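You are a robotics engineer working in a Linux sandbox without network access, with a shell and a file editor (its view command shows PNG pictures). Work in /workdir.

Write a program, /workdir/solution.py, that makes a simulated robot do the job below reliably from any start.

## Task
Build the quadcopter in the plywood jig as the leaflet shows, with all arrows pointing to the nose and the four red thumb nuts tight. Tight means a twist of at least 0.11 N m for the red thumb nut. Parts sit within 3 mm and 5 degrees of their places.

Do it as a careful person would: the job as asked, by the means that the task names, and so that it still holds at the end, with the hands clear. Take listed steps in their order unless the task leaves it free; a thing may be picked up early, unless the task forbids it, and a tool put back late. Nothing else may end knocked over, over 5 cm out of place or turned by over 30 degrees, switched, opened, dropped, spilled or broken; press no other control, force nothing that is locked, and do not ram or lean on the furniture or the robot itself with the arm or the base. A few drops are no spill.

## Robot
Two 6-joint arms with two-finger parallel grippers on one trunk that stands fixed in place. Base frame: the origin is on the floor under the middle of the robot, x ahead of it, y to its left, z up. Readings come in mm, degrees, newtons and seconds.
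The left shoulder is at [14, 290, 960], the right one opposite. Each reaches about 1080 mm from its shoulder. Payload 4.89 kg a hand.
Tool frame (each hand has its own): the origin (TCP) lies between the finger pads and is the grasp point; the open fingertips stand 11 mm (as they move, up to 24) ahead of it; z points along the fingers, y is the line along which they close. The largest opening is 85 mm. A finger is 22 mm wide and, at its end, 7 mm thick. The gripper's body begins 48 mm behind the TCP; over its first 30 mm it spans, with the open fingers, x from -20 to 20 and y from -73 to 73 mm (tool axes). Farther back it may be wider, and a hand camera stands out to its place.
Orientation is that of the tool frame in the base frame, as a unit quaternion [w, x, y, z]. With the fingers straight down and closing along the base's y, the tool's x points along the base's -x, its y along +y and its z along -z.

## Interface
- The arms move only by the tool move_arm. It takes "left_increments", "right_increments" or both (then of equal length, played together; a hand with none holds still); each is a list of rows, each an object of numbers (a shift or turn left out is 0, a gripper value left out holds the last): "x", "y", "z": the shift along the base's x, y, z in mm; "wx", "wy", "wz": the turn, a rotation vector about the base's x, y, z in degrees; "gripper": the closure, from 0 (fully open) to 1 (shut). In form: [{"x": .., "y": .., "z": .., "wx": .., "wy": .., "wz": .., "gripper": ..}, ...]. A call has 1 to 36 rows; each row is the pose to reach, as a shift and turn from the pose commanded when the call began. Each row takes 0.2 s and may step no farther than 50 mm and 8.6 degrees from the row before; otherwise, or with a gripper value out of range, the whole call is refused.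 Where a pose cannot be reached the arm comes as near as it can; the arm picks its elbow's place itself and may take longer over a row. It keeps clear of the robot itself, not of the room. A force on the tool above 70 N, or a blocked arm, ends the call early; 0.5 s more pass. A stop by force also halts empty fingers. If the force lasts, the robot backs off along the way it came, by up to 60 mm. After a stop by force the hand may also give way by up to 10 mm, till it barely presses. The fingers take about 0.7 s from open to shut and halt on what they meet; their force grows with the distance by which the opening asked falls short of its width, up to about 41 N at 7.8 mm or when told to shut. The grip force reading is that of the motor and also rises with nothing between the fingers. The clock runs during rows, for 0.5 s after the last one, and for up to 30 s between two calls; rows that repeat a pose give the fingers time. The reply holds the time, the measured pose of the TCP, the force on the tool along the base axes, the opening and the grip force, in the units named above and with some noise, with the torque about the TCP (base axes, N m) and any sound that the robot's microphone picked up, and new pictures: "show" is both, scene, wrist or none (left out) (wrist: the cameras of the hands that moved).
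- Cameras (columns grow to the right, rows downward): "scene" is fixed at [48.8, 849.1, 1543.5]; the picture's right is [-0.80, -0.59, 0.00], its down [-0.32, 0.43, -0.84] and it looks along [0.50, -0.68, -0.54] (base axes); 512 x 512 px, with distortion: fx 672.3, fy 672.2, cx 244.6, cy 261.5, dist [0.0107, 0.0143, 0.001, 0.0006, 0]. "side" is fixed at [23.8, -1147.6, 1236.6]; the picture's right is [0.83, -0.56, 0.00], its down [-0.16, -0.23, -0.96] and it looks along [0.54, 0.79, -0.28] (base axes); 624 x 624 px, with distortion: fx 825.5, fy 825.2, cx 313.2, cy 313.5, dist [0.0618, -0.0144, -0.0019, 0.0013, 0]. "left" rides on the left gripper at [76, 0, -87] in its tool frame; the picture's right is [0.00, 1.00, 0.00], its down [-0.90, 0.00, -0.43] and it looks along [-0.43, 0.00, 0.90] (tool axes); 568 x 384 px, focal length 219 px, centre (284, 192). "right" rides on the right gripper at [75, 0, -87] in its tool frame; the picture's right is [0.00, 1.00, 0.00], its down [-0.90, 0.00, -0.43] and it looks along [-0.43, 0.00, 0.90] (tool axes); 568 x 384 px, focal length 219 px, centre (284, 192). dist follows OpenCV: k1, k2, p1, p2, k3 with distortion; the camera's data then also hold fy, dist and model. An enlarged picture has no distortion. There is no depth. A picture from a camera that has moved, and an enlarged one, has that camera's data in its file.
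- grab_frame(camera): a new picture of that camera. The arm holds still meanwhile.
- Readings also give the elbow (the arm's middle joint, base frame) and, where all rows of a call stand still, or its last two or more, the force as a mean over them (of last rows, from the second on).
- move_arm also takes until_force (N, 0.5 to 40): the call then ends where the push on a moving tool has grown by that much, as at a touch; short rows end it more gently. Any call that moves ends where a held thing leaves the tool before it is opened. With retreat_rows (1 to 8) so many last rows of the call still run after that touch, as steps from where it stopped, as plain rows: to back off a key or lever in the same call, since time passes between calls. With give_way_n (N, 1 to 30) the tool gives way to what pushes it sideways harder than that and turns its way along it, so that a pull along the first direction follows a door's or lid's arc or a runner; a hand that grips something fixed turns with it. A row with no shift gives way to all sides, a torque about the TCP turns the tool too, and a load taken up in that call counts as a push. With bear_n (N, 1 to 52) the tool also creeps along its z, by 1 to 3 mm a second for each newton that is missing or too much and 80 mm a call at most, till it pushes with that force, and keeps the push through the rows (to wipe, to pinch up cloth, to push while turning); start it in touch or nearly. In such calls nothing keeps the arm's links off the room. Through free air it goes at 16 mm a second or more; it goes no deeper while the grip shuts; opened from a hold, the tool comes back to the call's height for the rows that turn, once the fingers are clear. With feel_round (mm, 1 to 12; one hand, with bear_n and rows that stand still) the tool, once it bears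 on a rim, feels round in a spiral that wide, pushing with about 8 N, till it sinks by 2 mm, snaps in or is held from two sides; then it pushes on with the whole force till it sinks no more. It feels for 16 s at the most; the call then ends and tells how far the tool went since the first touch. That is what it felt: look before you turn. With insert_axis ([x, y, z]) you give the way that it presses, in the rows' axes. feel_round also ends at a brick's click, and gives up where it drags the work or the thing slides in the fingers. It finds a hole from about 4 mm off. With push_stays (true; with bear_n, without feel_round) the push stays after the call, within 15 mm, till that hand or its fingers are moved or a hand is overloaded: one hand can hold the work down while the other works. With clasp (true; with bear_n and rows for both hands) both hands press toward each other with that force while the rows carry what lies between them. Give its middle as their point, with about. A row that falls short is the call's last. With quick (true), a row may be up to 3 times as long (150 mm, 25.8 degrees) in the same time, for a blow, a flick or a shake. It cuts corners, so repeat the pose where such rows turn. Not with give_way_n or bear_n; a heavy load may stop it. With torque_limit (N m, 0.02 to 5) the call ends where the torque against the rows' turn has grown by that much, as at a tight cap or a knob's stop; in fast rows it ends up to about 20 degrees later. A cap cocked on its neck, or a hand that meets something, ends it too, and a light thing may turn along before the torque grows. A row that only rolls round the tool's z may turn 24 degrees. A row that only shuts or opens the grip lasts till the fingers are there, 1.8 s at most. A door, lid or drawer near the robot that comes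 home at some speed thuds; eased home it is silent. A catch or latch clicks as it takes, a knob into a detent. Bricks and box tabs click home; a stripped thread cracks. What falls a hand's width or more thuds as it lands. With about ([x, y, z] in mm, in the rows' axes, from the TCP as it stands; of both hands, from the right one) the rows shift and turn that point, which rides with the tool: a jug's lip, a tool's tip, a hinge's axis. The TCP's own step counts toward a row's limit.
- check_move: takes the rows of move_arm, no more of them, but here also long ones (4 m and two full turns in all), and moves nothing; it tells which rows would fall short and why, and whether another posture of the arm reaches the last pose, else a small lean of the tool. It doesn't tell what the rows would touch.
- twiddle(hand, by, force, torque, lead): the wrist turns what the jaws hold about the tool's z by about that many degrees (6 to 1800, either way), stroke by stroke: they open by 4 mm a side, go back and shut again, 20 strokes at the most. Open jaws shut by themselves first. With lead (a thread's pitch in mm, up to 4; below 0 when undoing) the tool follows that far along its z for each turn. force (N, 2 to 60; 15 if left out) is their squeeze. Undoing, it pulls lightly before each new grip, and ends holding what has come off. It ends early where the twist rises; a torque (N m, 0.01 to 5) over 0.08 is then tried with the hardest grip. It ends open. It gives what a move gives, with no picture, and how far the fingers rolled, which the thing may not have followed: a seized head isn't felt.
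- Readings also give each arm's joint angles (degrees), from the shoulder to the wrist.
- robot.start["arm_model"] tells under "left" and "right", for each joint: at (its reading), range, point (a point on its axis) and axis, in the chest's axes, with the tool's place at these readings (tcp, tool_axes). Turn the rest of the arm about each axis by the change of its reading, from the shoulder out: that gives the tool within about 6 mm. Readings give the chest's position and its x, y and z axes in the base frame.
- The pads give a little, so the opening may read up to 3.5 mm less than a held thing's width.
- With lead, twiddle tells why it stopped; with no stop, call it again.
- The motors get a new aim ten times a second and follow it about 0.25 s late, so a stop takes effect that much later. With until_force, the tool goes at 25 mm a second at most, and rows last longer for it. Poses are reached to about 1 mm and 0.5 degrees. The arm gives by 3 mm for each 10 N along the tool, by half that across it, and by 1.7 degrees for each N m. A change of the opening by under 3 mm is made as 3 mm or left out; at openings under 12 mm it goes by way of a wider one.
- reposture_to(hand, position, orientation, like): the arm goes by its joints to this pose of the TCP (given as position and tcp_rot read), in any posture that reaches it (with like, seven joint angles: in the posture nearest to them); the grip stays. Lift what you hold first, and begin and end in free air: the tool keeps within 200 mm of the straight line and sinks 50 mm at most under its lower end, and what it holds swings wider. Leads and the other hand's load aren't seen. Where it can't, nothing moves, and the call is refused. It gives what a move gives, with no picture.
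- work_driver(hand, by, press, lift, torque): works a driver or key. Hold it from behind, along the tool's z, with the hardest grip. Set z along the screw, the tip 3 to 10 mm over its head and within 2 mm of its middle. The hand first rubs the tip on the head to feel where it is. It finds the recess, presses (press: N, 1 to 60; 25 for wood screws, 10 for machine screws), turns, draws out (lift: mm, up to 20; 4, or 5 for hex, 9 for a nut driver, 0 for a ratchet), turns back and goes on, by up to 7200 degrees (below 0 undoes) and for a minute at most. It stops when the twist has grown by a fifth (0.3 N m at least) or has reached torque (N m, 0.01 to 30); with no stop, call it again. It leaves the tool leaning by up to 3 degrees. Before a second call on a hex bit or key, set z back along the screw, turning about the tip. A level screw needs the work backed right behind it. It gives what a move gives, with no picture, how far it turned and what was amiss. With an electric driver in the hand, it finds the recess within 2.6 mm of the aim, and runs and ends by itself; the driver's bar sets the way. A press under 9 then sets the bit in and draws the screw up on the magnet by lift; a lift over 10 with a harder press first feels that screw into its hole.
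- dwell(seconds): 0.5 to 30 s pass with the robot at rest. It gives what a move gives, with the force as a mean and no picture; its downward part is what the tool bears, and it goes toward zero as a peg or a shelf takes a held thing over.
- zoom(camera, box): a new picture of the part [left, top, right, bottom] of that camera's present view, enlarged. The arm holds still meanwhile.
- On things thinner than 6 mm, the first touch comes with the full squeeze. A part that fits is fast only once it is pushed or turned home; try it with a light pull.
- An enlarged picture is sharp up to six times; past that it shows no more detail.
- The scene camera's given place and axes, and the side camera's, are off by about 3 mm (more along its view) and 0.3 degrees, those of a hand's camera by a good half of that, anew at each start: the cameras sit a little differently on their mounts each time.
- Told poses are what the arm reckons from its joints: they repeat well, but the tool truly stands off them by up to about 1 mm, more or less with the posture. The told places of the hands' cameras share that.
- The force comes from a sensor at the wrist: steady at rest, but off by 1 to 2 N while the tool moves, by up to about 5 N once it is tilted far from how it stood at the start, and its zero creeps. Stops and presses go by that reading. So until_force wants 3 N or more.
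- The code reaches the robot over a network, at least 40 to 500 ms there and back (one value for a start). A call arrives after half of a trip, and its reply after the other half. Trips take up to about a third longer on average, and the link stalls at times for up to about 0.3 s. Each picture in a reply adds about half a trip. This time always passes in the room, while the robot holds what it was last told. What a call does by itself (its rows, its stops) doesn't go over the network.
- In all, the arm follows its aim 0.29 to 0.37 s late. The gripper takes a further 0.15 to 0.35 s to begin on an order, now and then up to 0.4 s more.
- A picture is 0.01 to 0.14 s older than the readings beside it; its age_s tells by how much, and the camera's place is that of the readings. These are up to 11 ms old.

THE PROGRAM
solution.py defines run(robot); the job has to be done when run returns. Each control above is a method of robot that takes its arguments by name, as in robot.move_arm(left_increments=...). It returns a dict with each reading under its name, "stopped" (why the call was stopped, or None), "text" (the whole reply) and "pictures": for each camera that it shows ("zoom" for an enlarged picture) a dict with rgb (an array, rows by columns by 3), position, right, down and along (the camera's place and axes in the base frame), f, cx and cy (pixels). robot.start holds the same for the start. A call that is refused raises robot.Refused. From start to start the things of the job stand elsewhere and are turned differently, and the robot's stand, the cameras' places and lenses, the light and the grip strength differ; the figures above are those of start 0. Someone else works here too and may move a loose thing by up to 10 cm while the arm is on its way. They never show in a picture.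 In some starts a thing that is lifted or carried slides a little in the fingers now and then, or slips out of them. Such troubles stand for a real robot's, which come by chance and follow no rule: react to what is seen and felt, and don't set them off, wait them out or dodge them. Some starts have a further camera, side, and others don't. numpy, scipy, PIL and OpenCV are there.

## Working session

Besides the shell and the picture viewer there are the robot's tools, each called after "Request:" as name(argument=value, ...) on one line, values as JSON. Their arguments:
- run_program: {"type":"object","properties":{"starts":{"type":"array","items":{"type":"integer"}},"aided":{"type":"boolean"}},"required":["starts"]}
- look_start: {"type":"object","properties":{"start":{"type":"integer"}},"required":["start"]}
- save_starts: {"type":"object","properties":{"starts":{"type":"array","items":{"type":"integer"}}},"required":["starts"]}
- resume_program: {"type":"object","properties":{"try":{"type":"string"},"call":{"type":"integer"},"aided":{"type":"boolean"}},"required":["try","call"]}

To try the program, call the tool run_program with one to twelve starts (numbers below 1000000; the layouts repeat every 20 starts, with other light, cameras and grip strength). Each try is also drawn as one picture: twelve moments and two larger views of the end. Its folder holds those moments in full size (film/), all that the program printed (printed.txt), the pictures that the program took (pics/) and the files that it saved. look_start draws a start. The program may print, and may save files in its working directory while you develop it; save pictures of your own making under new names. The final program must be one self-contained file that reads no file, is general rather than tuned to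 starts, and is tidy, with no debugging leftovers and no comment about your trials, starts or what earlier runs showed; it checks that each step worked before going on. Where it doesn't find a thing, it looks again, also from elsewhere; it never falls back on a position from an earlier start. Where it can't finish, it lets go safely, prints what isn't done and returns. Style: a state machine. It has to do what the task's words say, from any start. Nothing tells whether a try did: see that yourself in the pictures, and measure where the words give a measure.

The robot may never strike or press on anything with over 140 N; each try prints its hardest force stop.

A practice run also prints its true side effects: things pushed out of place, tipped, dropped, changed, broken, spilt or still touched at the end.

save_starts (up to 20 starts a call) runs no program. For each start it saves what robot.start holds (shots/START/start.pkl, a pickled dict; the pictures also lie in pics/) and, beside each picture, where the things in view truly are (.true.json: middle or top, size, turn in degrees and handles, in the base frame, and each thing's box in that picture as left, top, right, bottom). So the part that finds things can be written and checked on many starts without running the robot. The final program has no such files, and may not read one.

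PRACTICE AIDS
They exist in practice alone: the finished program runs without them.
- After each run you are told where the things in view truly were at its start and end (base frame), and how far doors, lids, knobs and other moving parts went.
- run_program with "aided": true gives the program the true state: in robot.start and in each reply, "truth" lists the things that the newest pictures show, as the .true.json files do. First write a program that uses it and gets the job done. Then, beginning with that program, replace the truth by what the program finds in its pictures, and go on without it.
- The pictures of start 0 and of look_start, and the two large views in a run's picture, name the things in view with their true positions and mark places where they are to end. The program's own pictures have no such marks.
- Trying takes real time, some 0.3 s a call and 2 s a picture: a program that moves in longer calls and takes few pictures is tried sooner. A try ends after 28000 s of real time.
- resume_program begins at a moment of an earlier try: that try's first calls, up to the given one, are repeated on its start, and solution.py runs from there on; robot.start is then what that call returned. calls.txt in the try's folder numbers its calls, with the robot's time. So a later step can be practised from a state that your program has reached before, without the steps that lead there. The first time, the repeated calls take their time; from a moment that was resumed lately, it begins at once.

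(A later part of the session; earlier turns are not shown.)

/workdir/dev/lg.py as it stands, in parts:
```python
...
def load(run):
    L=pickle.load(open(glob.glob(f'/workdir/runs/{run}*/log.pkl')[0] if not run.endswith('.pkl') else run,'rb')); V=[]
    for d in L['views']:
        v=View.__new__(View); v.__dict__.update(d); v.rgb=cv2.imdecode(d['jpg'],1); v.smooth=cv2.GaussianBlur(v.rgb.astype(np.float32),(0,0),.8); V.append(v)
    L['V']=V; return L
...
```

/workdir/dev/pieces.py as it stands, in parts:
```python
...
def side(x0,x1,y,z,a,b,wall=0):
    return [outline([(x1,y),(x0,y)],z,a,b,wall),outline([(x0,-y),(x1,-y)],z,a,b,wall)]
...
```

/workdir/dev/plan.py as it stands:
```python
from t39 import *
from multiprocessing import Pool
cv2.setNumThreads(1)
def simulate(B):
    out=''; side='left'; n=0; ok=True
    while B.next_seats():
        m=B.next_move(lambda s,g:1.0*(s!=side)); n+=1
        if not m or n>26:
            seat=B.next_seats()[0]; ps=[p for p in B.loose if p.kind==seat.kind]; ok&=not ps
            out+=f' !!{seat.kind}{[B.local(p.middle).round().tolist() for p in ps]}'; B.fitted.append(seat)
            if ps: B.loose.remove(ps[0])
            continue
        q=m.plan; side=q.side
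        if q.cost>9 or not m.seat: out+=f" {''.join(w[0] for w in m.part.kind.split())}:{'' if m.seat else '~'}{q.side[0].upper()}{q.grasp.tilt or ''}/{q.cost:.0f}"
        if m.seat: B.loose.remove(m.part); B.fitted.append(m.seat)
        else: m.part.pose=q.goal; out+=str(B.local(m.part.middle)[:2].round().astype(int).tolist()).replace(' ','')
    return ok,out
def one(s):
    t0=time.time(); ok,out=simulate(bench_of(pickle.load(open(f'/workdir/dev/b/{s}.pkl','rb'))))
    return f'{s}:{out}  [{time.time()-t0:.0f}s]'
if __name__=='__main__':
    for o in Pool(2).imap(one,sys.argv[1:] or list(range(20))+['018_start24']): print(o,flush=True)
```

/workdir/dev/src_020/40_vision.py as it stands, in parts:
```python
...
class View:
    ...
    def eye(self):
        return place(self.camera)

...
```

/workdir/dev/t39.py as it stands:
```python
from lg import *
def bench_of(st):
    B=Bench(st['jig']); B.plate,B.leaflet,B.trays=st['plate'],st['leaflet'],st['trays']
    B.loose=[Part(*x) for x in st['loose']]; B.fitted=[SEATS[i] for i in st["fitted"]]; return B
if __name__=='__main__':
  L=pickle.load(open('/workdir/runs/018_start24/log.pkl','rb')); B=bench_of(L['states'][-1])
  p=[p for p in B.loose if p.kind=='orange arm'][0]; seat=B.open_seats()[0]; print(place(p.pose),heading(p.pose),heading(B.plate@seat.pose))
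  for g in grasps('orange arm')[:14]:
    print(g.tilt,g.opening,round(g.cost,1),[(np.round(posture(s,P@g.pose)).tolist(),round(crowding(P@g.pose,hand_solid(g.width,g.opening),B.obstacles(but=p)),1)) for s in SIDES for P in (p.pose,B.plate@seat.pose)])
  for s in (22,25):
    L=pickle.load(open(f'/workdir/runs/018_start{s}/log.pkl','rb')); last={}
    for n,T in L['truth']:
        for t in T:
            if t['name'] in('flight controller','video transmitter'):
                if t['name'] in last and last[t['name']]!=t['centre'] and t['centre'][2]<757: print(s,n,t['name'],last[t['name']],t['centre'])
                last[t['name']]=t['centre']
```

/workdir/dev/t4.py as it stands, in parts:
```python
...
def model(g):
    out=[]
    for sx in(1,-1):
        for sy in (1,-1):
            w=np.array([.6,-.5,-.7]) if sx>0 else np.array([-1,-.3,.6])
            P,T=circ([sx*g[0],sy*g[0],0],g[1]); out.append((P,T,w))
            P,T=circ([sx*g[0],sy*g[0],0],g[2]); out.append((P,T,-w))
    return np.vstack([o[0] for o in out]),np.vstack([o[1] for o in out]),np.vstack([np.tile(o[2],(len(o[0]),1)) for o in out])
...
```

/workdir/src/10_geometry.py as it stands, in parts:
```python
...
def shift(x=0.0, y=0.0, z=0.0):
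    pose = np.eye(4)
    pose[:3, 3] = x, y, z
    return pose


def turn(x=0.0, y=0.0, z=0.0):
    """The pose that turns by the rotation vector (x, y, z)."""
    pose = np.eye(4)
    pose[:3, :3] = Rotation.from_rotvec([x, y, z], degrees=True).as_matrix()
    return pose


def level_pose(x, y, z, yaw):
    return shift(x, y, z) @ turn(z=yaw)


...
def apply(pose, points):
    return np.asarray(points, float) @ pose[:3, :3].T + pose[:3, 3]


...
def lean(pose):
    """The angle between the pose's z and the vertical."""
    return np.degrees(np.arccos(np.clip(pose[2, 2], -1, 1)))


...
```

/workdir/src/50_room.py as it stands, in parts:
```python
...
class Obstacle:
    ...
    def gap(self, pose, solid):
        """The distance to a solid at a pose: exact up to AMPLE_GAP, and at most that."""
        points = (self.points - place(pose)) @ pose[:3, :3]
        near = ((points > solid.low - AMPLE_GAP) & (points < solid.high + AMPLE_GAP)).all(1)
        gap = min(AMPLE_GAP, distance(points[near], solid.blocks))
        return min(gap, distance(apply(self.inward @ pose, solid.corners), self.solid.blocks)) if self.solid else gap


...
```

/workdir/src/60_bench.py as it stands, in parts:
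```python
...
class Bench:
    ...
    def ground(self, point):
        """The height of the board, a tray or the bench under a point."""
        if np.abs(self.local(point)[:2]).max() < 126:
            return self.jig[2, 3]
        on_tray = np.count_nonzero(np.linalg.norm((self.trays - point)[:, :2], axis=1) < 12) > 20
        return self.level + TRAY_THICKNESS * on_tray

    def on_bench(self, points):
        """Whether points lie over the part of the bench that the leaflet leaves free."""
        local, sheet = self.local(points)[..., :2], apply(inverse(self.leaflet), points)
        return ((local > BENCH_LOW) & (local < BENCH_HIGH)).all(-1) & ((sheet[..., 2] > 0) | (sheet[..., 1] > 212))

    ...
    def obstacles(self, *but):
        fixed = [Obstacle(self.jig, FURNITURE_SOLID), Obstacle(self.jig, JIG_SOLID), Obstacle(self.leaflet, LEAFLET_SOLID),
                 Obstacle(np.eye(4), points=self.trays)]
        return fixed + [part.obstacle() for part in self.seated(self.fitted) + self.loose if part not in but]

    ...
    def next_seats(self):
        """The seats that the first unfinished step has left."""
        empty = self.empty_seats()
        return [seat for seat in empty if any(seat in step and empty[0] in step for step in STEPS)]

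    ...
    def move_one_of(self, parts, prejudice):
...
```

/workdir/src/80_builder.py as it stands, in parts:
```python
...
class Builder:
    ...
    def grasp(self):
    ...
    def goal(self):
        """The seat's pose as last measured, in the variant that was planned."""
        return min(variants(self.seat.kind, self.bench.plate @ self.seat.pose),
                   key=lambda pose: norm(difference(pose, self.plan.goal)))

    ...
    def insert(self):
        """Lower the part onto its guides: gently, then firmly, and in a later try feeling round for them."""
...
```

```bash
cd /workdir; cat src/30_models.py
```

```text
# ---------------------------------------------------------------- the gripper

WIDE_OPEN, FINGER_WIDTH = 85.0, 22.0
FINGERS_DOWN = turn(y=180)
# The camera, the box opposite it and the wrist, in the tool frame.
HAND_BLOCKS = [block(38, 98, -14, 14, -125, -80), block(-57, -38, -23, 23, -140, -77), block(-62, 62, -62, 62, -305, -185)]


def fingertip_lead(opening):
    """How far the fingertips stand ahead of the TCP."""
    return np.sqrt(57.5 ** 2 - (opening / 2 - 5.5) ** 2) - 33.1


def gripper_blocks(opening, margin=0.0):
    """The palm, the fingers and their linkage in the tool frame."""
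    tip, inner = fingertip_lead(opening), opening / 2
    blocks = [block(-38, 38, -38, 38, -190, -75), block(-20, 20, -20, 20, -75, -48)]
    for x, near, far, z0, z1 in ((11, inner, inner + 7.5, tip - 38, tip),
                                 (9, inner + 6, inner + 14, tip - 38, tip - 17),
                                 (13.5, inner + 1, inner + 27, tip - 55, tip - 36),
                                 (20, min(inner, 14), max(inner + 31, 62), -90, tip - 46)):
        blocks += [block(-x, x, near, far, z0, z1), block(-x, x, -far, -near, z0, z1)]
    return np.array(blocks, float) + np.array([[-margin], [margin]])


def open_gripper_edges():
    """Straight edges of the open pads and of the palm, as the hand's camera sees them."""
    dark_on_left = [((-10.39, -42.44, -24.77), (-11.11, -42.79, 4.53)), ((-6.18, -42.82, 11.96), (5.15, -42.68, 11.63)),
                    ((9.53, -43.66, 10.26), (9.10, -50.05, 10.92)), ((11.14, -44.10, 5.29), (11.15, -44.10, -24.85)),
                    ((10.91, -49.39, -24.60), (11.15, -49.21, 5.19)), ((10.77, -7.81, -48.20), (10.85, -14.85, -48.25)),
                    ((10.65, -0.53, -50.09), (10.66, -6.84, -48.41)), ((10.36, -15.38, -48.60), (10.05, -15.46, -50.10))]
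    lines = np.array(dark_on_left)
    lines = np.concatenate([lines, lines[:, ::-1] * [1, -1, 1]])
    starts, legs = lines[:, :1], lines[:, 1:] - lines[:, :1]
    points = (starts + legs * np.linspace(0.04, 0.96, 12)[:, None]).reshape(-1, 3)
    return Edges(points, np.repeat(unit(legs[:, 0]), 12, axis=0), np.zeros(len(points)),
                 np.tile(unit([-1, -1, -1]), (len(points), 1)), np.tile(ALWAYS, (len(points), 1)))


# ---------------------------------------------------------------- the jig and the parts

# edges: for measuring.  blocks: the room it takes.  looks: (colour, points) pairs for finding
# it upright, where "-colour" means any other colour.  lumps: for finding it in any attitude,
# the most telling one first.
Model = namedtuple("Model", "edges blocks looks lumps round", defaults=[False])

STUDS, POSTS, RINGS = corners(32, 32), corners(15.25, 15.25), corners(106.07, 106.07)
STUD_TOP, POST_TOP, PIN_TOP = 49.0, 32.5, 17.5
POD_X, TRANSMITTER_X = 63.0, -61.0
BOARD_THICKNESS, RAIL_TOP = 12.0, 8.0
PLATE_THICKNESS, BEAM_THICKNESS, DECK_THICKNESS = 2.5, 6.0, 2.0
ESC_HEIGHT, SPACER_HEIGHT, NUT_HEIGHT = 11.0, 30.0, 12.0

NEST = [block(-78, 78, -17, 17, 0, RAIL_TOP), block(78.3, 85.3, -14, 14, 0, 14), block(-85.3, -78.3, -14, 14, 0, 14),
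        block(58, 73, 18.3, 25.3, 0, 14), block(58, 73, -25.3, -18.3, 0, 14),
        block(-73, -58, 23.3, 30.3, 0, 14), block(-73, -58, -30.3, -23.3, 0, 14)]
JIG = Model(
    joined([outline(arc(x, y, 20.85), 0, "orange" if x > 0 else "blue", "wood", step=3) for x, y in RINGS]
           + [outline(arc(x, y, 17.97), 0, "wood", "orange" if x > 0 else "blue", step=3) for x, y in RINGS]
           + [outline(arrow(90, 106.5, 121, 4, 11.6), 0, "black", "wood")]),
    [block(-128, 128, -128, 128, -BOARD_THICKNESS, 0), *NEST],
    [("white", spots(range(-72, 73, 12), (0, 12), RAIL_TOP)), ("wood", spots(range(-45, 46, 15), (28, 40), 0)),
     ("wood", spots((-120, -95, 95), (25, 45), 0)), ("black", spots((96, 103, 109, 112), (1.5,), 0)),
     ("-wood", spots((-140, 140), (0, 40, 80), -BOARD_THICKNESS))],
    [slab("steel", *np.transpose(bounds).ravel()) for bounds in NEST])


def eared_edges(left_nose, z):
    """The outline that the stud plate and the deck share, but for the nose."""
    ears = [flanks([(x + 7.9, 26)] + arc(x, 32, 7.9, 0, 180) + [(x - 7.9, 26)], z, "black", "ground", z) for x in (32, -32)]
    sides = [flanks(path, z, "black", "ground", z) for path in (
        [(77.9, 0)] + left_nose, [(21, 22.9), (-21, 22.9)], [(-43, 22.9)] + arc(-73.9, 18.9, 4, 90, 180) + [(-77.9, 0)])]
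    return ears + sides


def eared_blocks(z):
    return [block(-78, 78, -23, 23, 0, z), block(24, 40, -40, 40, 0.1, z - 0.1), block(-40, -24, -40, 40, 0.1, z - 0.1)]


def eared_lumps(z):
    return [slab("black", *np.transpose(bounds).ravel()) for bounds in eared_blocks(z)]


BESIDE_EARS = np.r_[spots((-70, -50, -12, 0, 12, 50, 70), (29,), 1), spots((-84, 84), (0, 12), 1)]

PLATE = Model(
    joined(eared_edges(arc(73.9, 13.9, 4, 0, 90) + [(52, 17.9), (46, 22.9), (43, 22.9)], PLATE_THICKNESS)
           + [outline(arrow(32.9, 39.4, 47.5, 2.3, 6), PLATE_THICKNESS, "white", "black", step=1)]),
    eared_blocks(PLATE_THICKNESS) + [column(x, y, 2, 0, STUD_TOP) for x, y in STUDS]
    + [column(x, y, 1.5, 0, POST_TOP) for x, y in POSTS]
    + [column(x, y, 1.5, 0, PIN_TOP) for x, y in ((POD_X, 13), (POD_X, -13), (TRANSMITTER_X, 10), (TRANSMITTER_X, -10))],
    [("black", spots((-72, -50, -30, -5, 5, 25, 56, 72), (3, 13), 2)), ("black", spots((-32, 32), (26, 36), 2)),
     ("white", spots((36, 40, 42), (0.5,), 2.5)), ("-black", BESIDE_EARS)],
    eared_lumps(PLATE_THICKNESS) + [slab("steel", 33, 45, -3.5, 3.5, 0.5, 2.7)]
    + [rod("steel", (x, y, 2), (x, y, STUD_TOP), 2) for x, y in STUDS])

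DECK = Model(
    joined(eared_edges(arc(73.9, 18.9, 4, 0, 90) + [(43, 22.9)], DECK_THICKNESS)
           + [hole(x, y, 2.3, DECK_THICKNESS, "black", "ground", DECK_THICKNESS) for x, y in STUDS]
           + [outline(rectangle(-54.8, 54.8, -17.8, 17.8), 4.6, "grey", "black", step=3)]),
    eared_blocks(DECK_THICKNESS) + [block(-55, 55, -18, 18, 0, 5)],
    [("black", spots((-73, -61, 61, 73), (4, 16), 2)), ("black", spots((-32, 32), (25, 37), 2)),
     ("grey", spots(range(-48, 49, 16), (3, 13), 5)), ("-black", BESIDE_EARS)],
    [slab("steel", -54.8, 54.8, -17.8, 17.8, 1, 4.6)] + eared_lumps(DECK_THICKNESS))


def motor_arm(colour):
    """An arm's origin is where the middle of the quadcopter will be."""
    top = BEAM_THICKNESS - 0.2
    sides = [flanks(path, top, "black", "ground", top) for path in (
        [(102, 6.55), (90.5, 6.8)], [(72, 7.1), (50, 7.5), (18, 7.3)], [(14.55, 4.5), (14.55, 0)])]
    holes = [hole(21.57, 0, 1.85, top, "black", "ground", top), hole(45.25, 0, 2.2, top, "black", "ground", top)]
    bands = [outline(rectangle(x, x + 15.5, -7.2, 7.2), 7.6, colour, "black", slants=WALL_HIDDEN) for x in (73.45, 103.45)]
    plug = outline(rectangle(57.2, 65.1, -4.6, 4.6), 8.15, "yellow", "black", step=1, slants=WALL_HIDDEN)
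    return Model(
        joined(sides + holes + bands + [plug, outline(arc(150, 0, 16), 25.5, colour, "grey", step=4, slants=WALL_HIDDEN)]),
        [block(14.5, 135, -7.5, 7.5, 0, top), block(57, 119, -7.2, 7.2, 0, 8), *drum(150, 0, 16.5, -10.5, 26),
         column(150, 0, 3, 26, 40)],
        [(colour, spots((77, 85, 107, 115), (3.5,), 7.5)), (colour, ring_spots(150, 14, 25.5)),
         ("black", spots((19, 29, 37, 52), (3.5,), top)), ("yellow", spots((61,), (1,), 8.2)),
         ("-black", np.r_[spots((20, 40, 60, 96), (14,), top), spots((7,), (2,), top)])],
        [rod(colour, (150, 0, 9.5), (150, 0, 25.7), 16), rod(colour, (150, 0, 0), (150, 0, -10.5), 12.5, 7.5),
         rod("black", (150, 0, 0), (150, 0, 9.5), 16.5, 15), slab("black", 14.5, 136, -7.2, 7.2, 0, top),
         slab("yellow", 57.2, 65.1, -4.6, 4.6, 5, 8.2), rod("steel", (150, 0, 25), (150, 0, 39), 2.5)]
        + [slab(colour, x, x + 15.5, -7.4, 7.4, -0.5, 7.6) for x in (73.45, 103.45)])


ESC = Model(
    joined([outline(arrow(-9, -0.9, 9, 2.7, 7.5), 9.5, "black", "gold", step=1)]
           + [outline(arc(x, y, 3.35), 10.4, "blue", "gold", 0.8, step=1) for x, y in POSTS]
           + [hole(x, y, 1.8, 10.4, "blue", "black") for x, y in POSTS]),
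    [block(-21, 21, -21, 21, 0, 10.5), block(-31, -21, -10, 10, 0, 10)],
    [("gold", np.r_[spots((-9, 0, 9), (11, 18), 10), spots((13, 18), (3, 8), 10)]),
     ("black", spots((-7, -3, 1, 4), (0.5,), 10)), ("-gold", spots((-15.25, 15.25), (15.25,), 10)),
     ("black", spots((-26,), (2, 6), 8)), ("-gold", np.r_[spots((-12, 12), (29,), 5), spots((29,), (4, 14), 5)])],
    [slab("yellow", -21, 21, -21, 21, 0, 9.4), slab("black", -9, 5, -3.5, 3.5, 9, 9.6), rod("black", (-26, -10, 5), (-26, 10, 5), 5)]
    + [rod("blue", (x, y, 9), (x, y, 10.4), 3.3) for x, y in POSTS])

FLIGHT_CONTROLLER = Model(
    joined([outline(arrow(-4.6, 1.45, 8.7, 2.1, 5.2), 7.5, "white", "black", step=1)]
           + [hole(x, y, 1.8, 8.3, "blue", "black") for x, y in POSTS]
           + [outline(rectangle(-11.3, 11.3, y, y + 4.5), 8.15, "white", "purple", 3.7) for y in (15, -19.5)]),
    [block(-19.5, 19.5, -19.5, 19.5, 0, 8.5)],
    [("purple", np.r_[spots((13,), (1, 7), 4.5), spots((-10, -17), (8.5,), 4.5), spots((-9, 9), (12.5,), 4.5)]),
     ("white", spots((-8, 0, 8), (17.2,), 8)), ("white", spots((-2, 1, 3), (0.3,), 7.5)),
     ("-purple", spots((-15,), (1, 2), 7.5)), ("-purple", np.r_[spots((-12, 12), (26,), 4), spots((-26, 26), (8,), 4)])],
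    [slab("purple", -19.5, 19.5, -19.5, 19.5, 2.8, 4.5), slab("black", -6.5, 10.5, -7, 7, 4, 7.3),
     slab("steel", -4.6, 7, -2.5, 2.5, 7, 7.5), slab("steel", -19.7, -13.5, -4, 4, 4, 7.5)]
    + [slab("steel", -11.3, 11.3, y, y + 4.6, 4, 8.2) for y in (15, -19.6)] + [rod("blue", (x, y, 0), (x, y, 8.3), 3.3) for x, y in POSTS])

POD = Model(
    joined([flanks([(10, 8.95), (-10, 8.95)], 24.6, "black", "yellow"),
            flanks([(11, 10)] + rounded(11, 17.5, 3.5)[:14] + [(-11, 10)], 24.4, "yellow", "ground", 24.4)]
           + [hole(0, y, 1.9, 24.5, "yellow", "black") for y in (13, -13)]),
    [block(-11, 11, -17.5, 17.5, 0, 24.5), block(11, 22, -7, 7, 8, 23)],
    [("yellow", spots((-7, -4, 4, 7), (11.5, 15), 24.5)), ("-yellow", spots((-8, 0, 8), (2, 6), 24.5)),
     ("black", spots((15, 18), (1, 3), 20)), ("-black", np.r_[spots((-17,), (2,), 20), spots((-17,), (2,), 0)])],
    [slab("yellow", -11, 11, -17.5, 17.5, 0, 24.4), slab("black", -11.2, 11.2, -9, 9, 4.5, 24.6), rod("black", (9, 0, 13), (19, 0, 17.5), 6.5)])

TRANSMITTER = Model(
    joined([outline(rounded(14, 15.95, 3), 10.85, "green", "ground black", 11.15, slants=(-0.5, 1))]
           + [hole(0, y, 1.93, 11.05, "green", "black") for y in (10, -10)]
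           + [outline([(x + 0.5 * way, -14 * way), (x + 0.5 * way, 14 * way)], 13.2, "green", "black", step=3, slants=WALL_IN_VIEW)
              for x in (-12, -9, -6, 6, 9, 12) for way in (1, -1)]
           + [outline([(12.5 * way, -14 * way), (12.5 * way, 14 * way)], 13.2, "green", "ground black", slants=(-1, -0.62))
              for way in (1, -1)]),
    [block(-14, 14, -16, 16, 0, 11.5), block(-36, -14, -3, 3, 4, 22), block(-49, -34, -6, 6, 16, 31)],
    [("green", spots((-10, -6, 6, 10), (4, 12), 11.4)), ("black", spots((-44, -40), (0, 2), 26)),
     ("-green", np.r_[spots((-8, 8), (25,), 6), spots((23,), (3, 11), 6)])],
    [slab("green", -14, 14, -16, 16, 0, 12), rod("black", (-16, 0, 8), (-36, 0, 20), 1.7), rod("black", (-36, 0, 20), (-46, 0, 26), 6)])

SPACER = Model(
    joined([hole(0, 0, 2.26, SPACER_HEIGHT, "white", "black"),
            outline(arc(0, 0, 5.95), SPACER_HEIGHT, "grey", "grey", step=1),
            outline(arc(0, 0, 5.95), 0.1, "grey", "grey", step=1, slants=WALL_IN_VIEW)]),
    [column(0, 0, 6, 0, SPACER_HEIGHT)],
    [("steel", ring_spots(0, 4.3, SPACER_HEIGHT)), ("pit", spots((0,), (0,), SPACER_HEIGHT)),
     ("-steel", ring_spots(0, 11, SPACER_HEIGHT)), ("-black", ring_spots(0, 11, SPACER_HEIGHT))],
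    [rod("steel", (0, 0, 0), (0, 0, SPACER_HEIGHT), 6), rod("pit", (0, 0, -0.1), (0, 0, SPACER_HEIGHT + 0.1), 2.2)], round=True)

NUT = Model(
    joined([hole(0, 0, 2.7, NUT_HEIGHT - 0.1, "red", "black"),
            outline(arc(0, 0, 7.8), NUT_HEIGHT - 0.5, "red", "ground black", 8.2, step=1)]),
    [column(0, 0, 8, 0, NUT_HEIGHT)],
    [("red", ring_spots(0, 5.2, NUT_HEIGHT)), ("-red", ring_spots(0, 15, NUT_HEIGHT / 2)),
     ("pit", spots((0,), (0,), NUT_HEIGHT))],
    [rod("red", (0, 0, 3), (0, 0, NUT_HEIGHT), 7.9), rod("red", (0, 0, 0), (0, 0, 3), 5),
     rod("pit", (0, 0, -0.1), (0, 0, NUT_HEIGHT + 0.1), 2.6)], round=True)

MODELS = {"stud plate": PLATE, "orange arm": motor_arm("orange"), "blue arm": motor_arm("blue"),
          "speed controller": ESC, "flight controller": FLIGHT_CONTROLLER, "video transmitter": TRANSMITTER,
          "camera pod": POD, "spacer": SPACER, "battery deck": DECK, "thumb nut": NUT}
# These may lie on a tray, a ledge or a slant: their usual height over the bench.
LONG_PARTS = {"stud plate": 13, "orange arm": 16, "blue arm": 16, "battery deck": 14}
NEARLY_SYMMETRIC = {"stud plate", "flight controller", "camera pod"}
END_FOR_END = shift(z=SPACER_HEIGHT) @ turn(x=180)  # a spacer is the same either way up

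# The leaflet leans behind the jig.  Its origin is the middle of its foot, with x down the sheet.
LEAFLET = Model(
    joined([outline([(0, -212), (0, 212)], 0, "paper", "bench", step=6),
            outline([(0, 212), (-200, 212)], 0, "paper", "bench", step=3)]),
    [block(-305, 0, -214, 214, -200, 2)], [], [])
# In the jig's frame: the bench, the wall behind it and the test rig to the left.
FURNITURE = [block(-350, 205, -700, 455, -60, -BOARD_THICKNESS), block(-600, -345, -700, 700, -60, 600),
             block(-345, -100, -700, -385, -60, 110)]

# ---------------------------------------------------------------- the leaflet's steps


class Seat:
    """Where a part belongs, in the stud plate's frame, and how far above that it meets what guides it."""

    def __init__(self, kind, x, y, z, guide_top, yaw=0.0):
        self.kind, self.pose, self.rise = kind, level_pose(x, y, z, yaw), guide_top - z


BEAM_TOP = PLATE_THICKNESS + BEAM_THICKNESS
DECK_LEVEL = BEAM_TOP + SPACER_HEIGHT
STEPS = [
    [Seat("stud plate", 0, 0, 0, 6.0)],
    [Seat("orange arm" if x > 0 else "blue arm", 0, 0, PLATE_THICKNESS, STUD_TOP, np.degrees(np.arctan2(y, x)))
     for x, y in STUDS],
    [Seat("speed controller", 0, 0, BEAM_TOP, POST_TOP)],
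    [Seat("flight controller", 0, 0, BEAM_TOP + ESC_HEIGHT, POST_TOP)],
    [Seat("video transmitter", TRANSMITTER_X, 0, PLATE_THICKNESS, PIN_TOP),
     Seat("camera pod", POD_X, 0, PLATE_THICKNESS, PIN_TOP)],
    [Seat("spacer", x, y, BEAM_TOP, STUD_TOP) for x, y in STUDS],
    [Seat("battery deck", 0, 0, DECK_LEVEL, STUD_TOP)],
    [Seat("thumb nut", x, y, DECK_LEVEL + DECK_THICKNESS, STUD_TOP) for x, y in STUDS]]
SEATS = [seat for step in STEPS for seat in step]
COUNTS = Counter(seat.kind for seat in SEATS)
```

```bash
cd /workdir; cat src/40_vision.py src/45_finding.py; cd dev; (time timeout 550 python plan.py) 2>&1 | tail -30
```

```text
# ---------------------------------------------------------------- pictures

CAMERA = shift(75.0, 0.0, -87.2) @ turn(y=-25.46) @ turn(z=90)
PICTURE_SIZE = np.array([568, 384])
FOCAL = 219.4

Fit = namedtuple("Fit", "pose support count")


class View:
    """A hand camera's picture.  `mount` is the camera's true pose in the tool frame."""

    def __init__(self, picture, mount=CAMERA, opening=None):
        u, _, vt = np.linalg.svd(np.array([picture["right"], picture["down"], picture["along"]]).T)
        told = shift(*picture["position"])
        told[:3, :3] = u @ vt
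        self.tool = told @ inverse(CAMERA)
        self.camera = self.tool @ mount
        self.fingers = [] if opening is None else [(self.tool, gripper_blocks(opening, margin=1.5))]
        self.focal = picture["f"]
        self.centre = np.array([picture["cx"], picture["cy"]]) - 0.5
        self.rgb = np.asarray(picture["rgb"])
        self.smooth = cv2.GaussianBlur(self.rgb.astype(np.float32), (0, 0), 0.8)

    @property
    def eye(self):
        return place(self.camera)

    def depth(self, points):
        return np.maximum((points - self.eye) @ self.camera[:3, 2], 1e-3)

    def project(self, points):
        local = (points - self.eye) @ self.camera[:3, :2]
        return self.centre + self.focal * local / self.depth(points)[..., None]

    def rays(self, pixels):
        flat = (np.asarray(pixels, float) - self.centre) / self.focal
        return flat @ self.camera[:3, :2].T + self.camera[:3, 2]

    def on_level(self, pixels, z):
        rays = self.rays(pixels)
        return self.eye + rays * ((z - self.eye[2]) / np.minimum(rays[..., 2:], -1e-3))

    def contains(self, pixels, margin=0):
        size = np.array(self.rgb.shape[1::-1])
        return ((pixels >= margin) & (pixels <= size - 1 - margin)).all(-1)

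    def sees(self, points, bodies=(), margin=2):
        seen = self.contains(self.project(points), margin)
        if seen.any():
            seen[seen] = ~hidden(self.eye, points[seen], [*self.fingers, *bodies])
        return seen


def sample(image, pixels):
    pixels = np.clip(pixels, -10, 5000).astype(np.float32)
    return cv2.remap(image, pixels[..., 0], pixels[..., 1], cv2.INTER_LINEAR, borderMode=cv2.BORDER_REPLICATE)


def match_edges(view, edges, pose, reach, bodies):
    """Look across each visible edge sample, up to `reach` mm, for its step in colour.

    Gives for each sample its place (part frame), the eye, the unit normal of the plane through
    the eye and the step found, and a weight: 0 where there was no step.
    """
    eye = apply(inverse(pose), view.eye)
    outward = np.cross(edges.tangents, UP)
    slant = (unit(eye - edges.points) * outward).sum(1)
    local = edges.points - np.outer(edges.walls * (slant > 0), UP)
    points = apply(pose, local)
    seen = view.sees(points, bodies, margin=4) & (edges.slants[:, 0] <= slant) & (slant <= edges.slants[:, 1])
    if not seen.any():
        return np.zeros((0, 3)), np.zeros((0, 3)), np.zeros((0, 3)), np.zeros(0)
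    local, points = local[seen], points[seen]
    pixels = view.project(points)
    along = unit(view.project(points + 0.05 * edges.tangents[seen] @ pose[:3, :3].T) - pixels)
    across = np.c_[along[:, 1], -along[:, 0]]
    scale = view.focal / np.median(view.depth(points))
    span = max(reach * scale, 2.0)
    offsets = np.arange(-span - 1.5, span + 1.6, 0.5)
    lines = pixels[:, None] + offsets[:, None] * across[:, None]
    side = along[:, None] * min(0.3 * scale, 2.0)
    profile = sum(sample(view.smooth, lines + k * side) for k in (-1, 0, 1)) / 3
    change, offsets, contrast = (profile[:, 4:] - profile[:, :-4]) / 2, offsets[2:-2], edges.contrast[seen, None]
    slope = np.where(contrast.any(2), (change * contrast).sum(2), np.linalg.norm(change, axis=2))
    before, here, after = slope[:, :-2], slope[:, 1:-1], slope[:, 2:]
    peaks = np.where((here >= before) & (here > after), np.maximum(here, 0), 0)
    best = np.argmax(np.sqrt(peaks) * np.exp(-0.5 * (offsets[1:-1] / span) ** 2), axis=1)
    row = np.arange(len(best))
    a, b, c = before[row, best], here[row, best], after[row, best]
    found = pixels + across * (offsets[1 + best] + 0.25 * (a - c) / np.minimum(a - 2 * b + c, -1e-6))[:, None]
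    normals = unit(np.cross(view.rays(found), view.rays(found + along)))
    return local, np.tile(view.eye, (len(local), 1)), normals, np.clip((peaks[row, best] - 2.0) / 6.0, 0, 1)


def fit_pieces(pieces, pose, spread, reaches, expected=None, axes=np.eye(3)):
    """Refine a pose so that its edges lie on those in the views.

    A piece is (view, edges, the bodies that may hide them).  `spread` is how far the pose may
    be expected to lie from `expected`, along and about `axes`.  The fit's support is the share
    of the visible samples that found their edge.
    """
    expected = pose if expected is None else expected
    frame = np.kron(np.eye(2), axes)
    stiffness = frame @ np.diag(1 / np.array(spread, float) ** 2) @ frame.T
    for reach in reaches:
        matches = [match_edges(view, edges, pose, reach, bodies) for view, edges, bodies in pieces]
        local, eyes, normals, weights = (np.concatenate(column) for column in zip(*matches))
        if len(local) < 8:
            return Fit(pose, 0.0, len(local))
        for _ in range(4):
            points = apply(pose, local)
            errors = ((points - eyes) * normals).sum(1)
            slopes = np.c_[normals, np.radians(np.cross(points - place(pose), normals))]
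            trust = weights / (1 + (errors / (0.3 * reach)) ** 2) ** 2 / 0.4 ** 2
            step = np.linalg.solve(slopes.T @ (slopes * trust[:, None]) + stiffness,
                                   -slopes.T @ (trust * errors) - stiffness @ difference(pose, expected))
            pose = nudged(pose, step)
    return Fit(pose, float(np.mean((weights > 0.2) & (np.abs(errors) < 0.4))), len(local))


def fit_edges(edges, pose, views, spread, reaches, bodies=(), **prior):
    return fit_pieces([(view, edges, bodies) for view in views], pose, spread, reaches, **prior)


def camera_mount(pictures):
    """The camera's pose on the hand from pictures of the open fingers, or None."""
    views, edges = [View(picture) for picture in pictures], open_gripper_edges()
    tool = views[0].tool
    fits = []
    for guess in sorted(itertools.product((0, -3, 3), repeat=3), key=norm):
        fits.append(fit_edges(edges, tool @ shift(*guess), views, spread=(3, 3, 3, 0.3, 0.3, 0.3),
                              reaches=(3, 2, 1, 0.6, 0.3, 0.2), expected=tool))
        if fits[-1].support > 0.93:
            break
    best = max(fits, key=lambda fit: fit.support)
    return inverse(best.pose) @ views[0].camera if best.support > 0.8 else None

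# ---------------------------------------------------------------- finding things by their colours

BENCH_TINT = np.array([0.865, 1.0, 0.915])
# A colour's hue, that hue's tolerance and its least strength, with the bench as grey.
HUES = {"red": (0, 17, 0.7), "orange": (-45, 14, 0.6), "yellow": (-74, 15, 0.6), "gold": (-68, 16, 0.55),
        "green": (-142, 25, 0.5), "blue": (127, 22, 0.4), "purple": (55, 22, 0.35), "wood": (-38, 20, 0.22)}
UNSEEN = 0.3
BOARD_LEVEL = 752.0  # first guess at the height of the jig's board

Match = namedtuple("Match", "score pose")


def ramp(values, zero, one):
    return np.clip((values - zero) / (one - zero), 0, 1).astype(np.float32)


def casts(red, blue):
    """Colour differences from the bench as pink against green, and warm against cool."""
    return 0.68 * red + 0.73 * blue, 0.73 * red - 0.68 * blue


class Colours:
    """For each pixel of a view, how well it shows each named colour (0 to 1)."""

    def __init__(self, view):
        self.view = view
        logs = np.log((view.smooth + 4) / self.bench_colour(view))
        self.red, self.blue = logs[..., 0] - logs[..., 1], logs[..., 2] - logs[..., 1]
        self.light = logs.max(2)
        self.maps = {}
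        rows, columns = np.mgrid[2:view.rgb.shape[0]:4, 2:view.rgb.shape[1]:4]
        far = view.eye + 400 * view.rays(np.c_[columns.ravel(), rows.ravel()])
        free = ~hidden(view.eye, far, view.fingers).reshape(rows.shape)
        self.free = cv2.resize(free.astype(np.float32), view.rgb.shape[1::-1])

    @staticmethod
    def bench_colour(view):
        """The bench's colour in this picture, estimated where too little of it shows."""
        pixels = view.smooth[::5, ::5].reshape(-1, 3) + 4
        bright = pixels[pixels[:, 1] > 0.5 * np.percentile(pixels[:, 1], 85)]
        pink, warm = casts(*np.log(bright / bright[:, 1:2] / BENCH_TINT).T[::2])
        likely = (np.abs(pink) < 0.12) & (np.abs(warm) < 0.17)
        if likely.sum() < 0.06 * len(pixels):
            return BENCH_TINT * np.median(bright[:, 1])
        return np.median(bright[likely & (pink < np.percentile(pink[likely], 8) + 0.06)], axis=0)

    def __getitem__(self, name):
        if name not in self.maps:
            self.maps[name] = 1 - self[name[1:]] if name.startswith("-") else self.classify(name)
        return self.maps[name]

    def classify(self, name):
        strength = np.hypot(self.red, self.blue)
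        if name == "black":
            return ramp(self.light, -0.5, -0.85)
        if name == "pit":
            width = 2 * int(4 * self.view.focal / (self.view.eye[2] - BOARD_LEVEL)) + 1
            disc = cv2.getStructuringElement(cv2.MORPH_ELLIPSE, (width, width))
            depth = cv2.morphologyEx(self.light.astype(np.float32), cv2.MORPH_BLACKHAT, disc)
            return ramp(cv2.dilate(depth, np.ones((width // 3, width // 3))), 0.15, 0.5)
        if name in HUES:
            hue, tolerance, least = HUES[name]
            off_hue = np.abs(wrap(np.degrees(np.arctan2(self.blue, self.red)) - hue))
            shade = ramp(strength, 0.9, 0.65) * self["-black"] if name == "wood" else ramp(self.light, -1.35, -1.1)
            return ramp(off_hue, 1.5 * tolerance, 0.8 * tolerance) * ramp(strength, 0.7 * least, 1.1 * least) * shade
        pink, warm = casts(self.red, self.blue)
        neutral = ramp(np.hypot(pink - 0.16, 0.45 * (warm - 0.07)), 0.13, 0.075)  # sun and shade change the warmth
        if name == "white":
            return neutral * ramp(self.light, -0.25, 0.05)
        return neutral * self["-black"] * (ramp(self.light, 0.35, 0.1) if name == "grey" else 1)


def plan_view(colours, name, xs, ys, z):
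    """How well each cell of a level grid at height z shows a colour, in the given views."""
    points = np.stack(np.meshgrid(xs, ys, [z], indexing="ij"), -1)[:, :, 0]
    total, weight = np.full(points.shape[:2], 1e-3 * UNSEEN, np.float32), np.full(points.shape[:2], 1e-3, np.float32)
    for shades in colours:
        view = shades.view
        pixels = view.project(points)
        seen = sample(shades.free, pixels) * view.contains(pixels)
        blur = 0.35 * (xs[1] - xs[0]) * view.focal / max(view.eye[2] - z, 50)
        total += seen * sample(cv2.GaussianBlur(shades[name], (0, 0), blur), pixels)
        weight += seen
    return total / weight


def match_looks(model, colours, low, high, z, cell):
    """For each cell between two corners, the best score and heading of an upright model there."""
    middle = np.r_[np.concatenate([points for _, points in model.looks])[:, :2].mean(0), 0].round()
    looks = [(name, points - middle) for name, points in model.looks]
    radius = max(np.hypot(points[:, 0], points[:, 1]).max() for _, points in looks)
    border = int(radius / cell) + 2
    size = np.maximum(np.ceil((np.asarray(high) - low) / cell).astype(int), 1)
    xs, ys = (low[k] + cell * np.arange(-border, size[k] + border) for k in (0, 1))
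    levels = {(name, level) for name, points in looks for level in points[:, 2]}
    plans = {(name, level): plan_view(colours, name, xs, ys, z + level) for name, level in levels}
    yaws = [0] if model.round else np.linspace(0, 360, int(min(4.5 * radius / cell, 180)), endpoint=False)
    best, best_yaw = np.zeros(size, np.float32), np.zeros(size)
    for yaw in yaws:
        score = np.ones(size, np.float32)
        for name, points in looks:
            cells = np.rint(apply(turn(z=yaw), points)[:, :2] / cell).astype(int) + border
            score *= sum(plans[name, level][i:i + size[0], j:j + size[1]]
                         for (i, j), level in zip(cells, points[:, 2])) / len(points)
        best_yaw[score > best] = yaw
        best = np.maximum(best, score)

    def pose_at(i, j):
        return level_pose(low[0] + cell * i, low[1] + cell * j, z, best_yaw[i, j]) @ shift(*-middle)

    return best ** (1 / len(looks)), pose_at, middle


def search(model, colours, low, high, z, most=1):
    """The best few places of a model, between two corners of the bench and about height z."""
    size = np.ptp(np.concatenate([points for _, points in model.looks])[:, 0])
    coarse = np.clip(size / 14, 1.0, 4.0)
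    scores, pose_at, middle = match_looks(model, colours, np.asarray(low, float), high, z, coarse)
    matches = []
    for _ in range(most):
        i, j = np.unravel_index(np.argmax(scores), scores.shape)
        if scores[i, j] < 0.35:
            break
        centre = apply(pose_at(i, j), middle)[:2]
        cv2.circle(scores, (int(j), int(i)), int(max(12, size / 5) / coarse), 0, -1)
        fine, fine_pose_at, _ = match_looks(model, colours, centre - 1.5 * coarse, centre + 1.6 * coarse, z, coarse / 2.5)
        matches.append(Match(float(fine.max()), fine_pose_at(*np.unravel_index(np.argmax(fine), fine.shape))))
    return sorted(matches, key=lambda match: -match.score)


def looks_score(model, pose, colours, bodies=()):
    """How well the views show the model's colours at this pose (0 to 1)."""
    score = 1.0
    for name, points in model.looks:
        points = apply(pose, points)
        total, count = 0.1 * UNSEEN, 0.1
        for shades in colours:
            seen = shades.view.sees(points, bodies)
            total += sample(shades[name], shades.view.project(points)[None])[0][seen].sum()
            count += seen.sum()
        score *= total / count
    return score ** (1 / len(model.looks))


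def refine(kind, pose, colours):
    """Measure a loose part near a rough pose.  Gives a Match whose score joins edges and colours."""
    model, views = MODELS[kind], [shades.view for shades in colours]
    spread = (8, 8, 8, 5, 5, 4) if kind in LONG_PARTS else (3, 3, 0.3, 0.1, 0.1, 6)
    matches = []
    for angle, lead_in in itertools.product((0, 180) if kind in NEARLY_SYMMETRIC else (0,), ((), (6, 4, 3))):
        fit = fit_edges(model.edges, pose @ turn(z=angle), views, spread, (*lead_in, 2, 1.5, 1, 0.6, 0.4))
        shown = np.any([view.sees(apply(fit.pose, model.edges.points)) for view in views], axis=0).mean()
        matches.append(Match(float(looks_score(model, fit.pose, colours) * np.sqrt(fit.support * shown)), fit.pose))
    return max(matches, key=lambda match: match.score)


def track_held(model, view, held):
    """Measure a part between the fingers, where it may have slid or swung since it lay at `held`.

    Gives a Fit in the tool frame, and whether the part has moved.
    """
    pads = apply(inverse(held), [0, 0, 15])
    edges, expected = moved(model.edges, shift(*-pads)), view.tool @ held @ shift(*pads)
    across = view.tool[:3, 1]
    ahead = unit(np.cross(across, UP))
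    axes = np.c_[ahead, across, np.cross(ahead, across)]

    def fit_from(x, z, pitch, spread):
        guess = nudged(expected, np.r_[axes @ [x, 0, z], pitch * across])
        return fit_edges(edges, guess, [view], spread, (1.5, 1, 0.6, 0.4, 0.3), expected=expected, axes=axes)

    guesses = itertools.product((0, -3, 3), (0, -3, 3, -6), (0, -6, 6, -12, 12))
    fit = max((fit_from(*guess, (1.5, 0.15, 4, 0.2, 6, 0.3)) for guess in guesses), key=lambda fit: fit.support * fit.count)
    step = np.abs(difference(fit.pose, expected).reshape(2, 3) @ axes)
    has_moved = step[0, 0] > 0.7 or step[0, 2] > 1.0 or step[1, 1] > 1.5
    if not has_moved:
        fit = fit_from(0, 0, 0, (0.6, 0.15, 0.3, 0.2, 1.0, 0.3))
    return fit._replace(pose=inverse(view.tool) @ fit.pose @ shift(*-pads)), has_moved


def measure_on_guides(model, view, seated, rise, bodies):
    """Measure a part that should lie in its seat but may have stuck higher up."""
    return max((fit_edges(model.edges, shift(z=height) @ seated, [view], (0.4, 0.4, 3, 2, 2, 1), (1.5, 1, 0.6, 0.4), bodies)
                for height in np.arange(0, rise + 3, 2.5)),
               key=lambda fit: fit.support - 0.1 * (fit.pose[2, 3] > seated[2, 3] + 2))
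0: sc:L-10/10  [18s]
1: sc:L10/10 vt:~R/3[-15,90]  [27s]
2: sc:L10/10 fc:L-10/11  [22s]
3: sc:L-10/10 vt:~R/2[-15,90]  [21s]
4: sc:R10/12  [27s]
5: sc:L-10/10  [20s]
6: sc:L10/10  [21s]
7: sc:L10/11 fc:L10/11 vt:~R/4[-15,90] s:R-30/11 tn:~R-40/18[15,90]  [26s]
8: !!speed controller[]  [19s]
9: sc:~R30/16[-15,-90] sc:L10/11 fc:~R-30/20[-15,90] vt:R-10/10 s:R-30/11  [26s]
10: sc:L10/10 vt:R-10/10  [23s]
11: sc:L-10/10 fc:~R-20/12[-15,90]  [22s]
12: sc:R/12 vt:R-10/10 tn:~R-47/21[105,-30]  [24s]
13: sc:L-10/10 fc:R-20/20 vt:R-10/10  [23s]
14: sc:L-10/10 vt:R-10/10  [22s]
15: sc:L10/10  [21s]
16: sc:L-10/11 vt:R10/10  [21s]
17: sc:L-10/10 vt:R-10/9  [20s]
18: sc:L-10/10 vt:R-10/10  [24s]
19: sc:L-20/13 fc:L-10/10 vt:~R/3[-15,90] vt:L/11 tn:~R/3[15,90] tn:~R-30/15[15,90]  [29s]
018_start24: sc:R10/12  [25s]

real	4m7.537s
user	7m52.481s
sys	0m2.349s
```

```bash
cd /workdir/dev; cat lg.py; cat ed.py; cat > t60.py <<'P'
# offline: plans for fallen parts
from t39 import *
from multiprocessing import Pool
cv2.setNumThreads(1)
ATT={'orange arm':[turn(x=80),turn(x=-80)@turn(z=5),turn(x=180)@turn(y=12)],'spacer':[turn(x=90)],'thumb nut':[turn(x=90),turn(x=180)],
 'camera pod':[turn(x=90),turn(y=-90),turn(x=180)],'video transmitter':[turn(x=90),turn(x=180)@turn(y=-20)],'speed controller':[turn(x=180)],'flight controller':[turn(x=180)],
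 'battery deck':[np.eye(4),turn(x=180)],'stud plate':[np.eye(4),turn(x=90)]}
def one(a):
    s,kind,k,seed=a; rng=np.random.default_rng(seed)
    B=bench_of(pickle.load(open(f'/workdir/dev/b/{s}.pkl','rb')))
    while kind not in [x.kind for x in B.next_seats()]:
        seat=B.next_seats()[0]; B.fitted.append(seat); B.loose.remove(next(p for p in B.loose if p.kind==seat.kind))
    part=next(p for p in B.loose if p.kind==kind)
    pts=np.concatenate([l.corners for l in part.model.lumps])
    while True:
        xy=rng.uniform([-60,-300],[170,330]); pose=B.jig@level_pose(*xy,0,rng.uniform(0,360))@ATT[kind][k]@shift(*-(part.solid.low+part.solid.high)/2)
        g=max(B.ground(p) for p in apply(pose,pts[::3])); pose=shift(z=g-apply(pose,pts)[:,2].min())@pose
        if B.on_bench(apply(pose,pts)).all() and all(o.gap(shift(z=3)@pose,part.solid)>1 for o in B.obstacles(part)): break
    part.pose=pose; part.fallen=True; out=f'{s} {kind} {k} at {xy.round()} g {g:.0f}:'
    for n in range(4):
        t=time.time(); m=B.move_one_of([part],lambda s,g:0); t=time.time()-t
        if not m: out+=f' NONE {t:.0f}s'; break
        q=m.plan; tool=q.start@q.grasp.pose; tg=q.goal@q.grasp.pose
        out+=f" [{'' if m.part is part else m.part.kind}{'seat' if m.seat else 'lean%.0f'%lean(q.goal)} {q.side[0]} {'pinch '+q.grasp.grip.axis if q.grasp.is_pinch else 'grip'} {180-lean(tool):.0f}>{180-lean(tg):.0f} c{q.cost:.0f} {t:.0f}s]"
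        if m.seat: break
        m.part.pose=q.goal
    return out
if __name__=='__main__':
    kinds=[k for k in ATT if any(a in k for a in sys.argv[2:])] if sys.argv[2:] else ATT
    jobs=[(s,kind,k,1000*s+10*i+k) for i,kind in enumerate(ATT) if kind in kinds for k in range(len(ATT[kind])) for s in eval(sys.argv[1])]
    for o in Pool(2).imap(one,jobs): print(o,flush=True)
P
time timeout 560 python t60.py 3,12
```

```text
from core import *
def load(run):
    L=pickle.load(open(glob.glob(f'/workdir/runs/{run}*/log.pkl')[0] if not run.endswith('.pkl') else run,'rb')); V=[]
    for d in L['views']:
        v=View.__new__(View); v.__dict__.update(d); v.rgb=cv2.imdecode(d['jpg'],1); v.smooth=cv2.GaussianBlur(v.rgb.astype(np.float32),(0,0),.8); V.append(v)
    L['V']=V; return L
def show(L,n,pose=None):
    f=L['fits'][n]; ims={}
    for i,e,b in f['pieces']: ims[i]=draw(L['V'][i],Edges(*e) if len(e)==5 else Edges(*e,np.tile(ALWAYS,(len(e[0]),1))),f['pose'] if pose is None else pose,b,ims.get(i))
    for i in ims: cv2.putText(ims[i],f'f{n} v{i}',(3,14),0,.5,(255,255,0),1)
    return list(ims.values())
if __name__=='__main__':
    L=load(sys.argv[1]); ims=[]
    for a in sys.argv[2:]:
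        if a[0]=='v':
            im=(255*(L['V'][int(a[1:])].rgb/255.)**.75).astype(np.uint8); cv2.putText(im,a,(3,14),0,.5,(255,255,0),1); ims.append(im)
        else: ims+=show(L,int(a))
    mont(ims,min(3,len(ims)),'/workdir/v/a.png')
def sub(p,a,b):
    p='/workdir/src/'+p; s=open(p).read(); assert s.count(a)==1,(p,a,s.count(a)); open(p,'w').write(s.replace(a,b))
def cut(p,a,b,new):
    p='/workdir/src/'+p; s=open(p).read(); assert s.count(a)==1,(p,a,s.count(a)); i=s.index(a); j=s.index(b,i) if b else len(s); open(p,'w').write(s[:i]+new+s[j:])
3 orange arm 0 at [ 40. -93.] g 753: [lean90 l pinch z 10>0 c2 8s] [lean0 l pinch x 45>45 c3 2s] [seat l grip 0>0 c1 0s]
12 orange arm 0 at [ 86. 196.] g 752: [lean0 r pinch x 35>45 c3 4s] [seat r grip 0>0 c0 0s]
3 orange arm 1 at [ 1. 75.] g 753: [lean90 r pinch z 14>15 c1 13s] [lean0 l pinch x 45>45 c3 2s] [seat l grip 0>0 c0 0s]
12 orange arm 1 at [  41. -106.] g 752: [lean0 l pinch x 35>45 c3 2s] [seat l grip 0>0 c0 0s]
3 orange arm 2 at [ 14. 181.] g 753: [speed controllerlean0 l grip 10>10 c7 4s] NONE 2s
12 orange arm 2 at [ 122. -117.] g 752: [lean90 l pinch x 61>30 c7 11s] [lean0 l pinch x 45>45 c3 2s] [seat l grip 0>0 c0 0s]
3 spacer 0 at [ -32. -139.] g 753: [lean0 l grip 50>40 c17 4s] [seat l grip 0>0 c3 1s]
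12 spacer 0 at [   1. -139.] g 752: [lean0 l grip 50>40 c20 4s] [seat r grip 0>0 c3 2s]
3 thumb nut 0 at [103.  72.] g 753: NONE 23s
real	9m20.014s
user	0m0.636s
sys	0m0.105s
```

```bash
cd /workdir/dev; cat > /tmp/p.py <<'P'
import sys; sys.path.insert(0,'/workdir/dev')
from t60 import *
import faulthandler; faulthandler.dump_traceback_later(60,exit=True)
print(one((12,'thumb nut',0,12020)))
P
timeout 100 python /tmp/p.py 2>&1 | head -30; free -m
```

```text
Timeout (0:01:00)!
Thread 0x00007f9d37d53780 (most recent call first):
  File "/workdir/src/50_room.py", line 20 in wrist_frame
  File "/workdir/src/50_room.py", line 25 in posture
  File "/workdir/src/50_room.py", line 37 in strain
  File "/workdir/src/55_planning.py", line 104 in best_site
  File "/workdir/src/55_planning.py", line 123 in <lambda>
  File "/workdir/src/55_planning.py", line 133 in best
  File "/workdir/src/60_bench.py", line 266 in to_upright
  File "/workdir/src/60_bench.py", line 280 in plan_stopover
  File "/workdir/src/60_bench.py", line 270 in plan_putting_down
  File "/workdir/src/60_bench.py", line 217 in move_one_of
  File "/workdir/dev/t60.py", line 21 in one
  File "/tmp/p.py", line 4 in <module>
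               total        used        free      shared  buff/cache   available
Mem:            3984         369        3598          13         248        3615
Swap:              0           0           0
```

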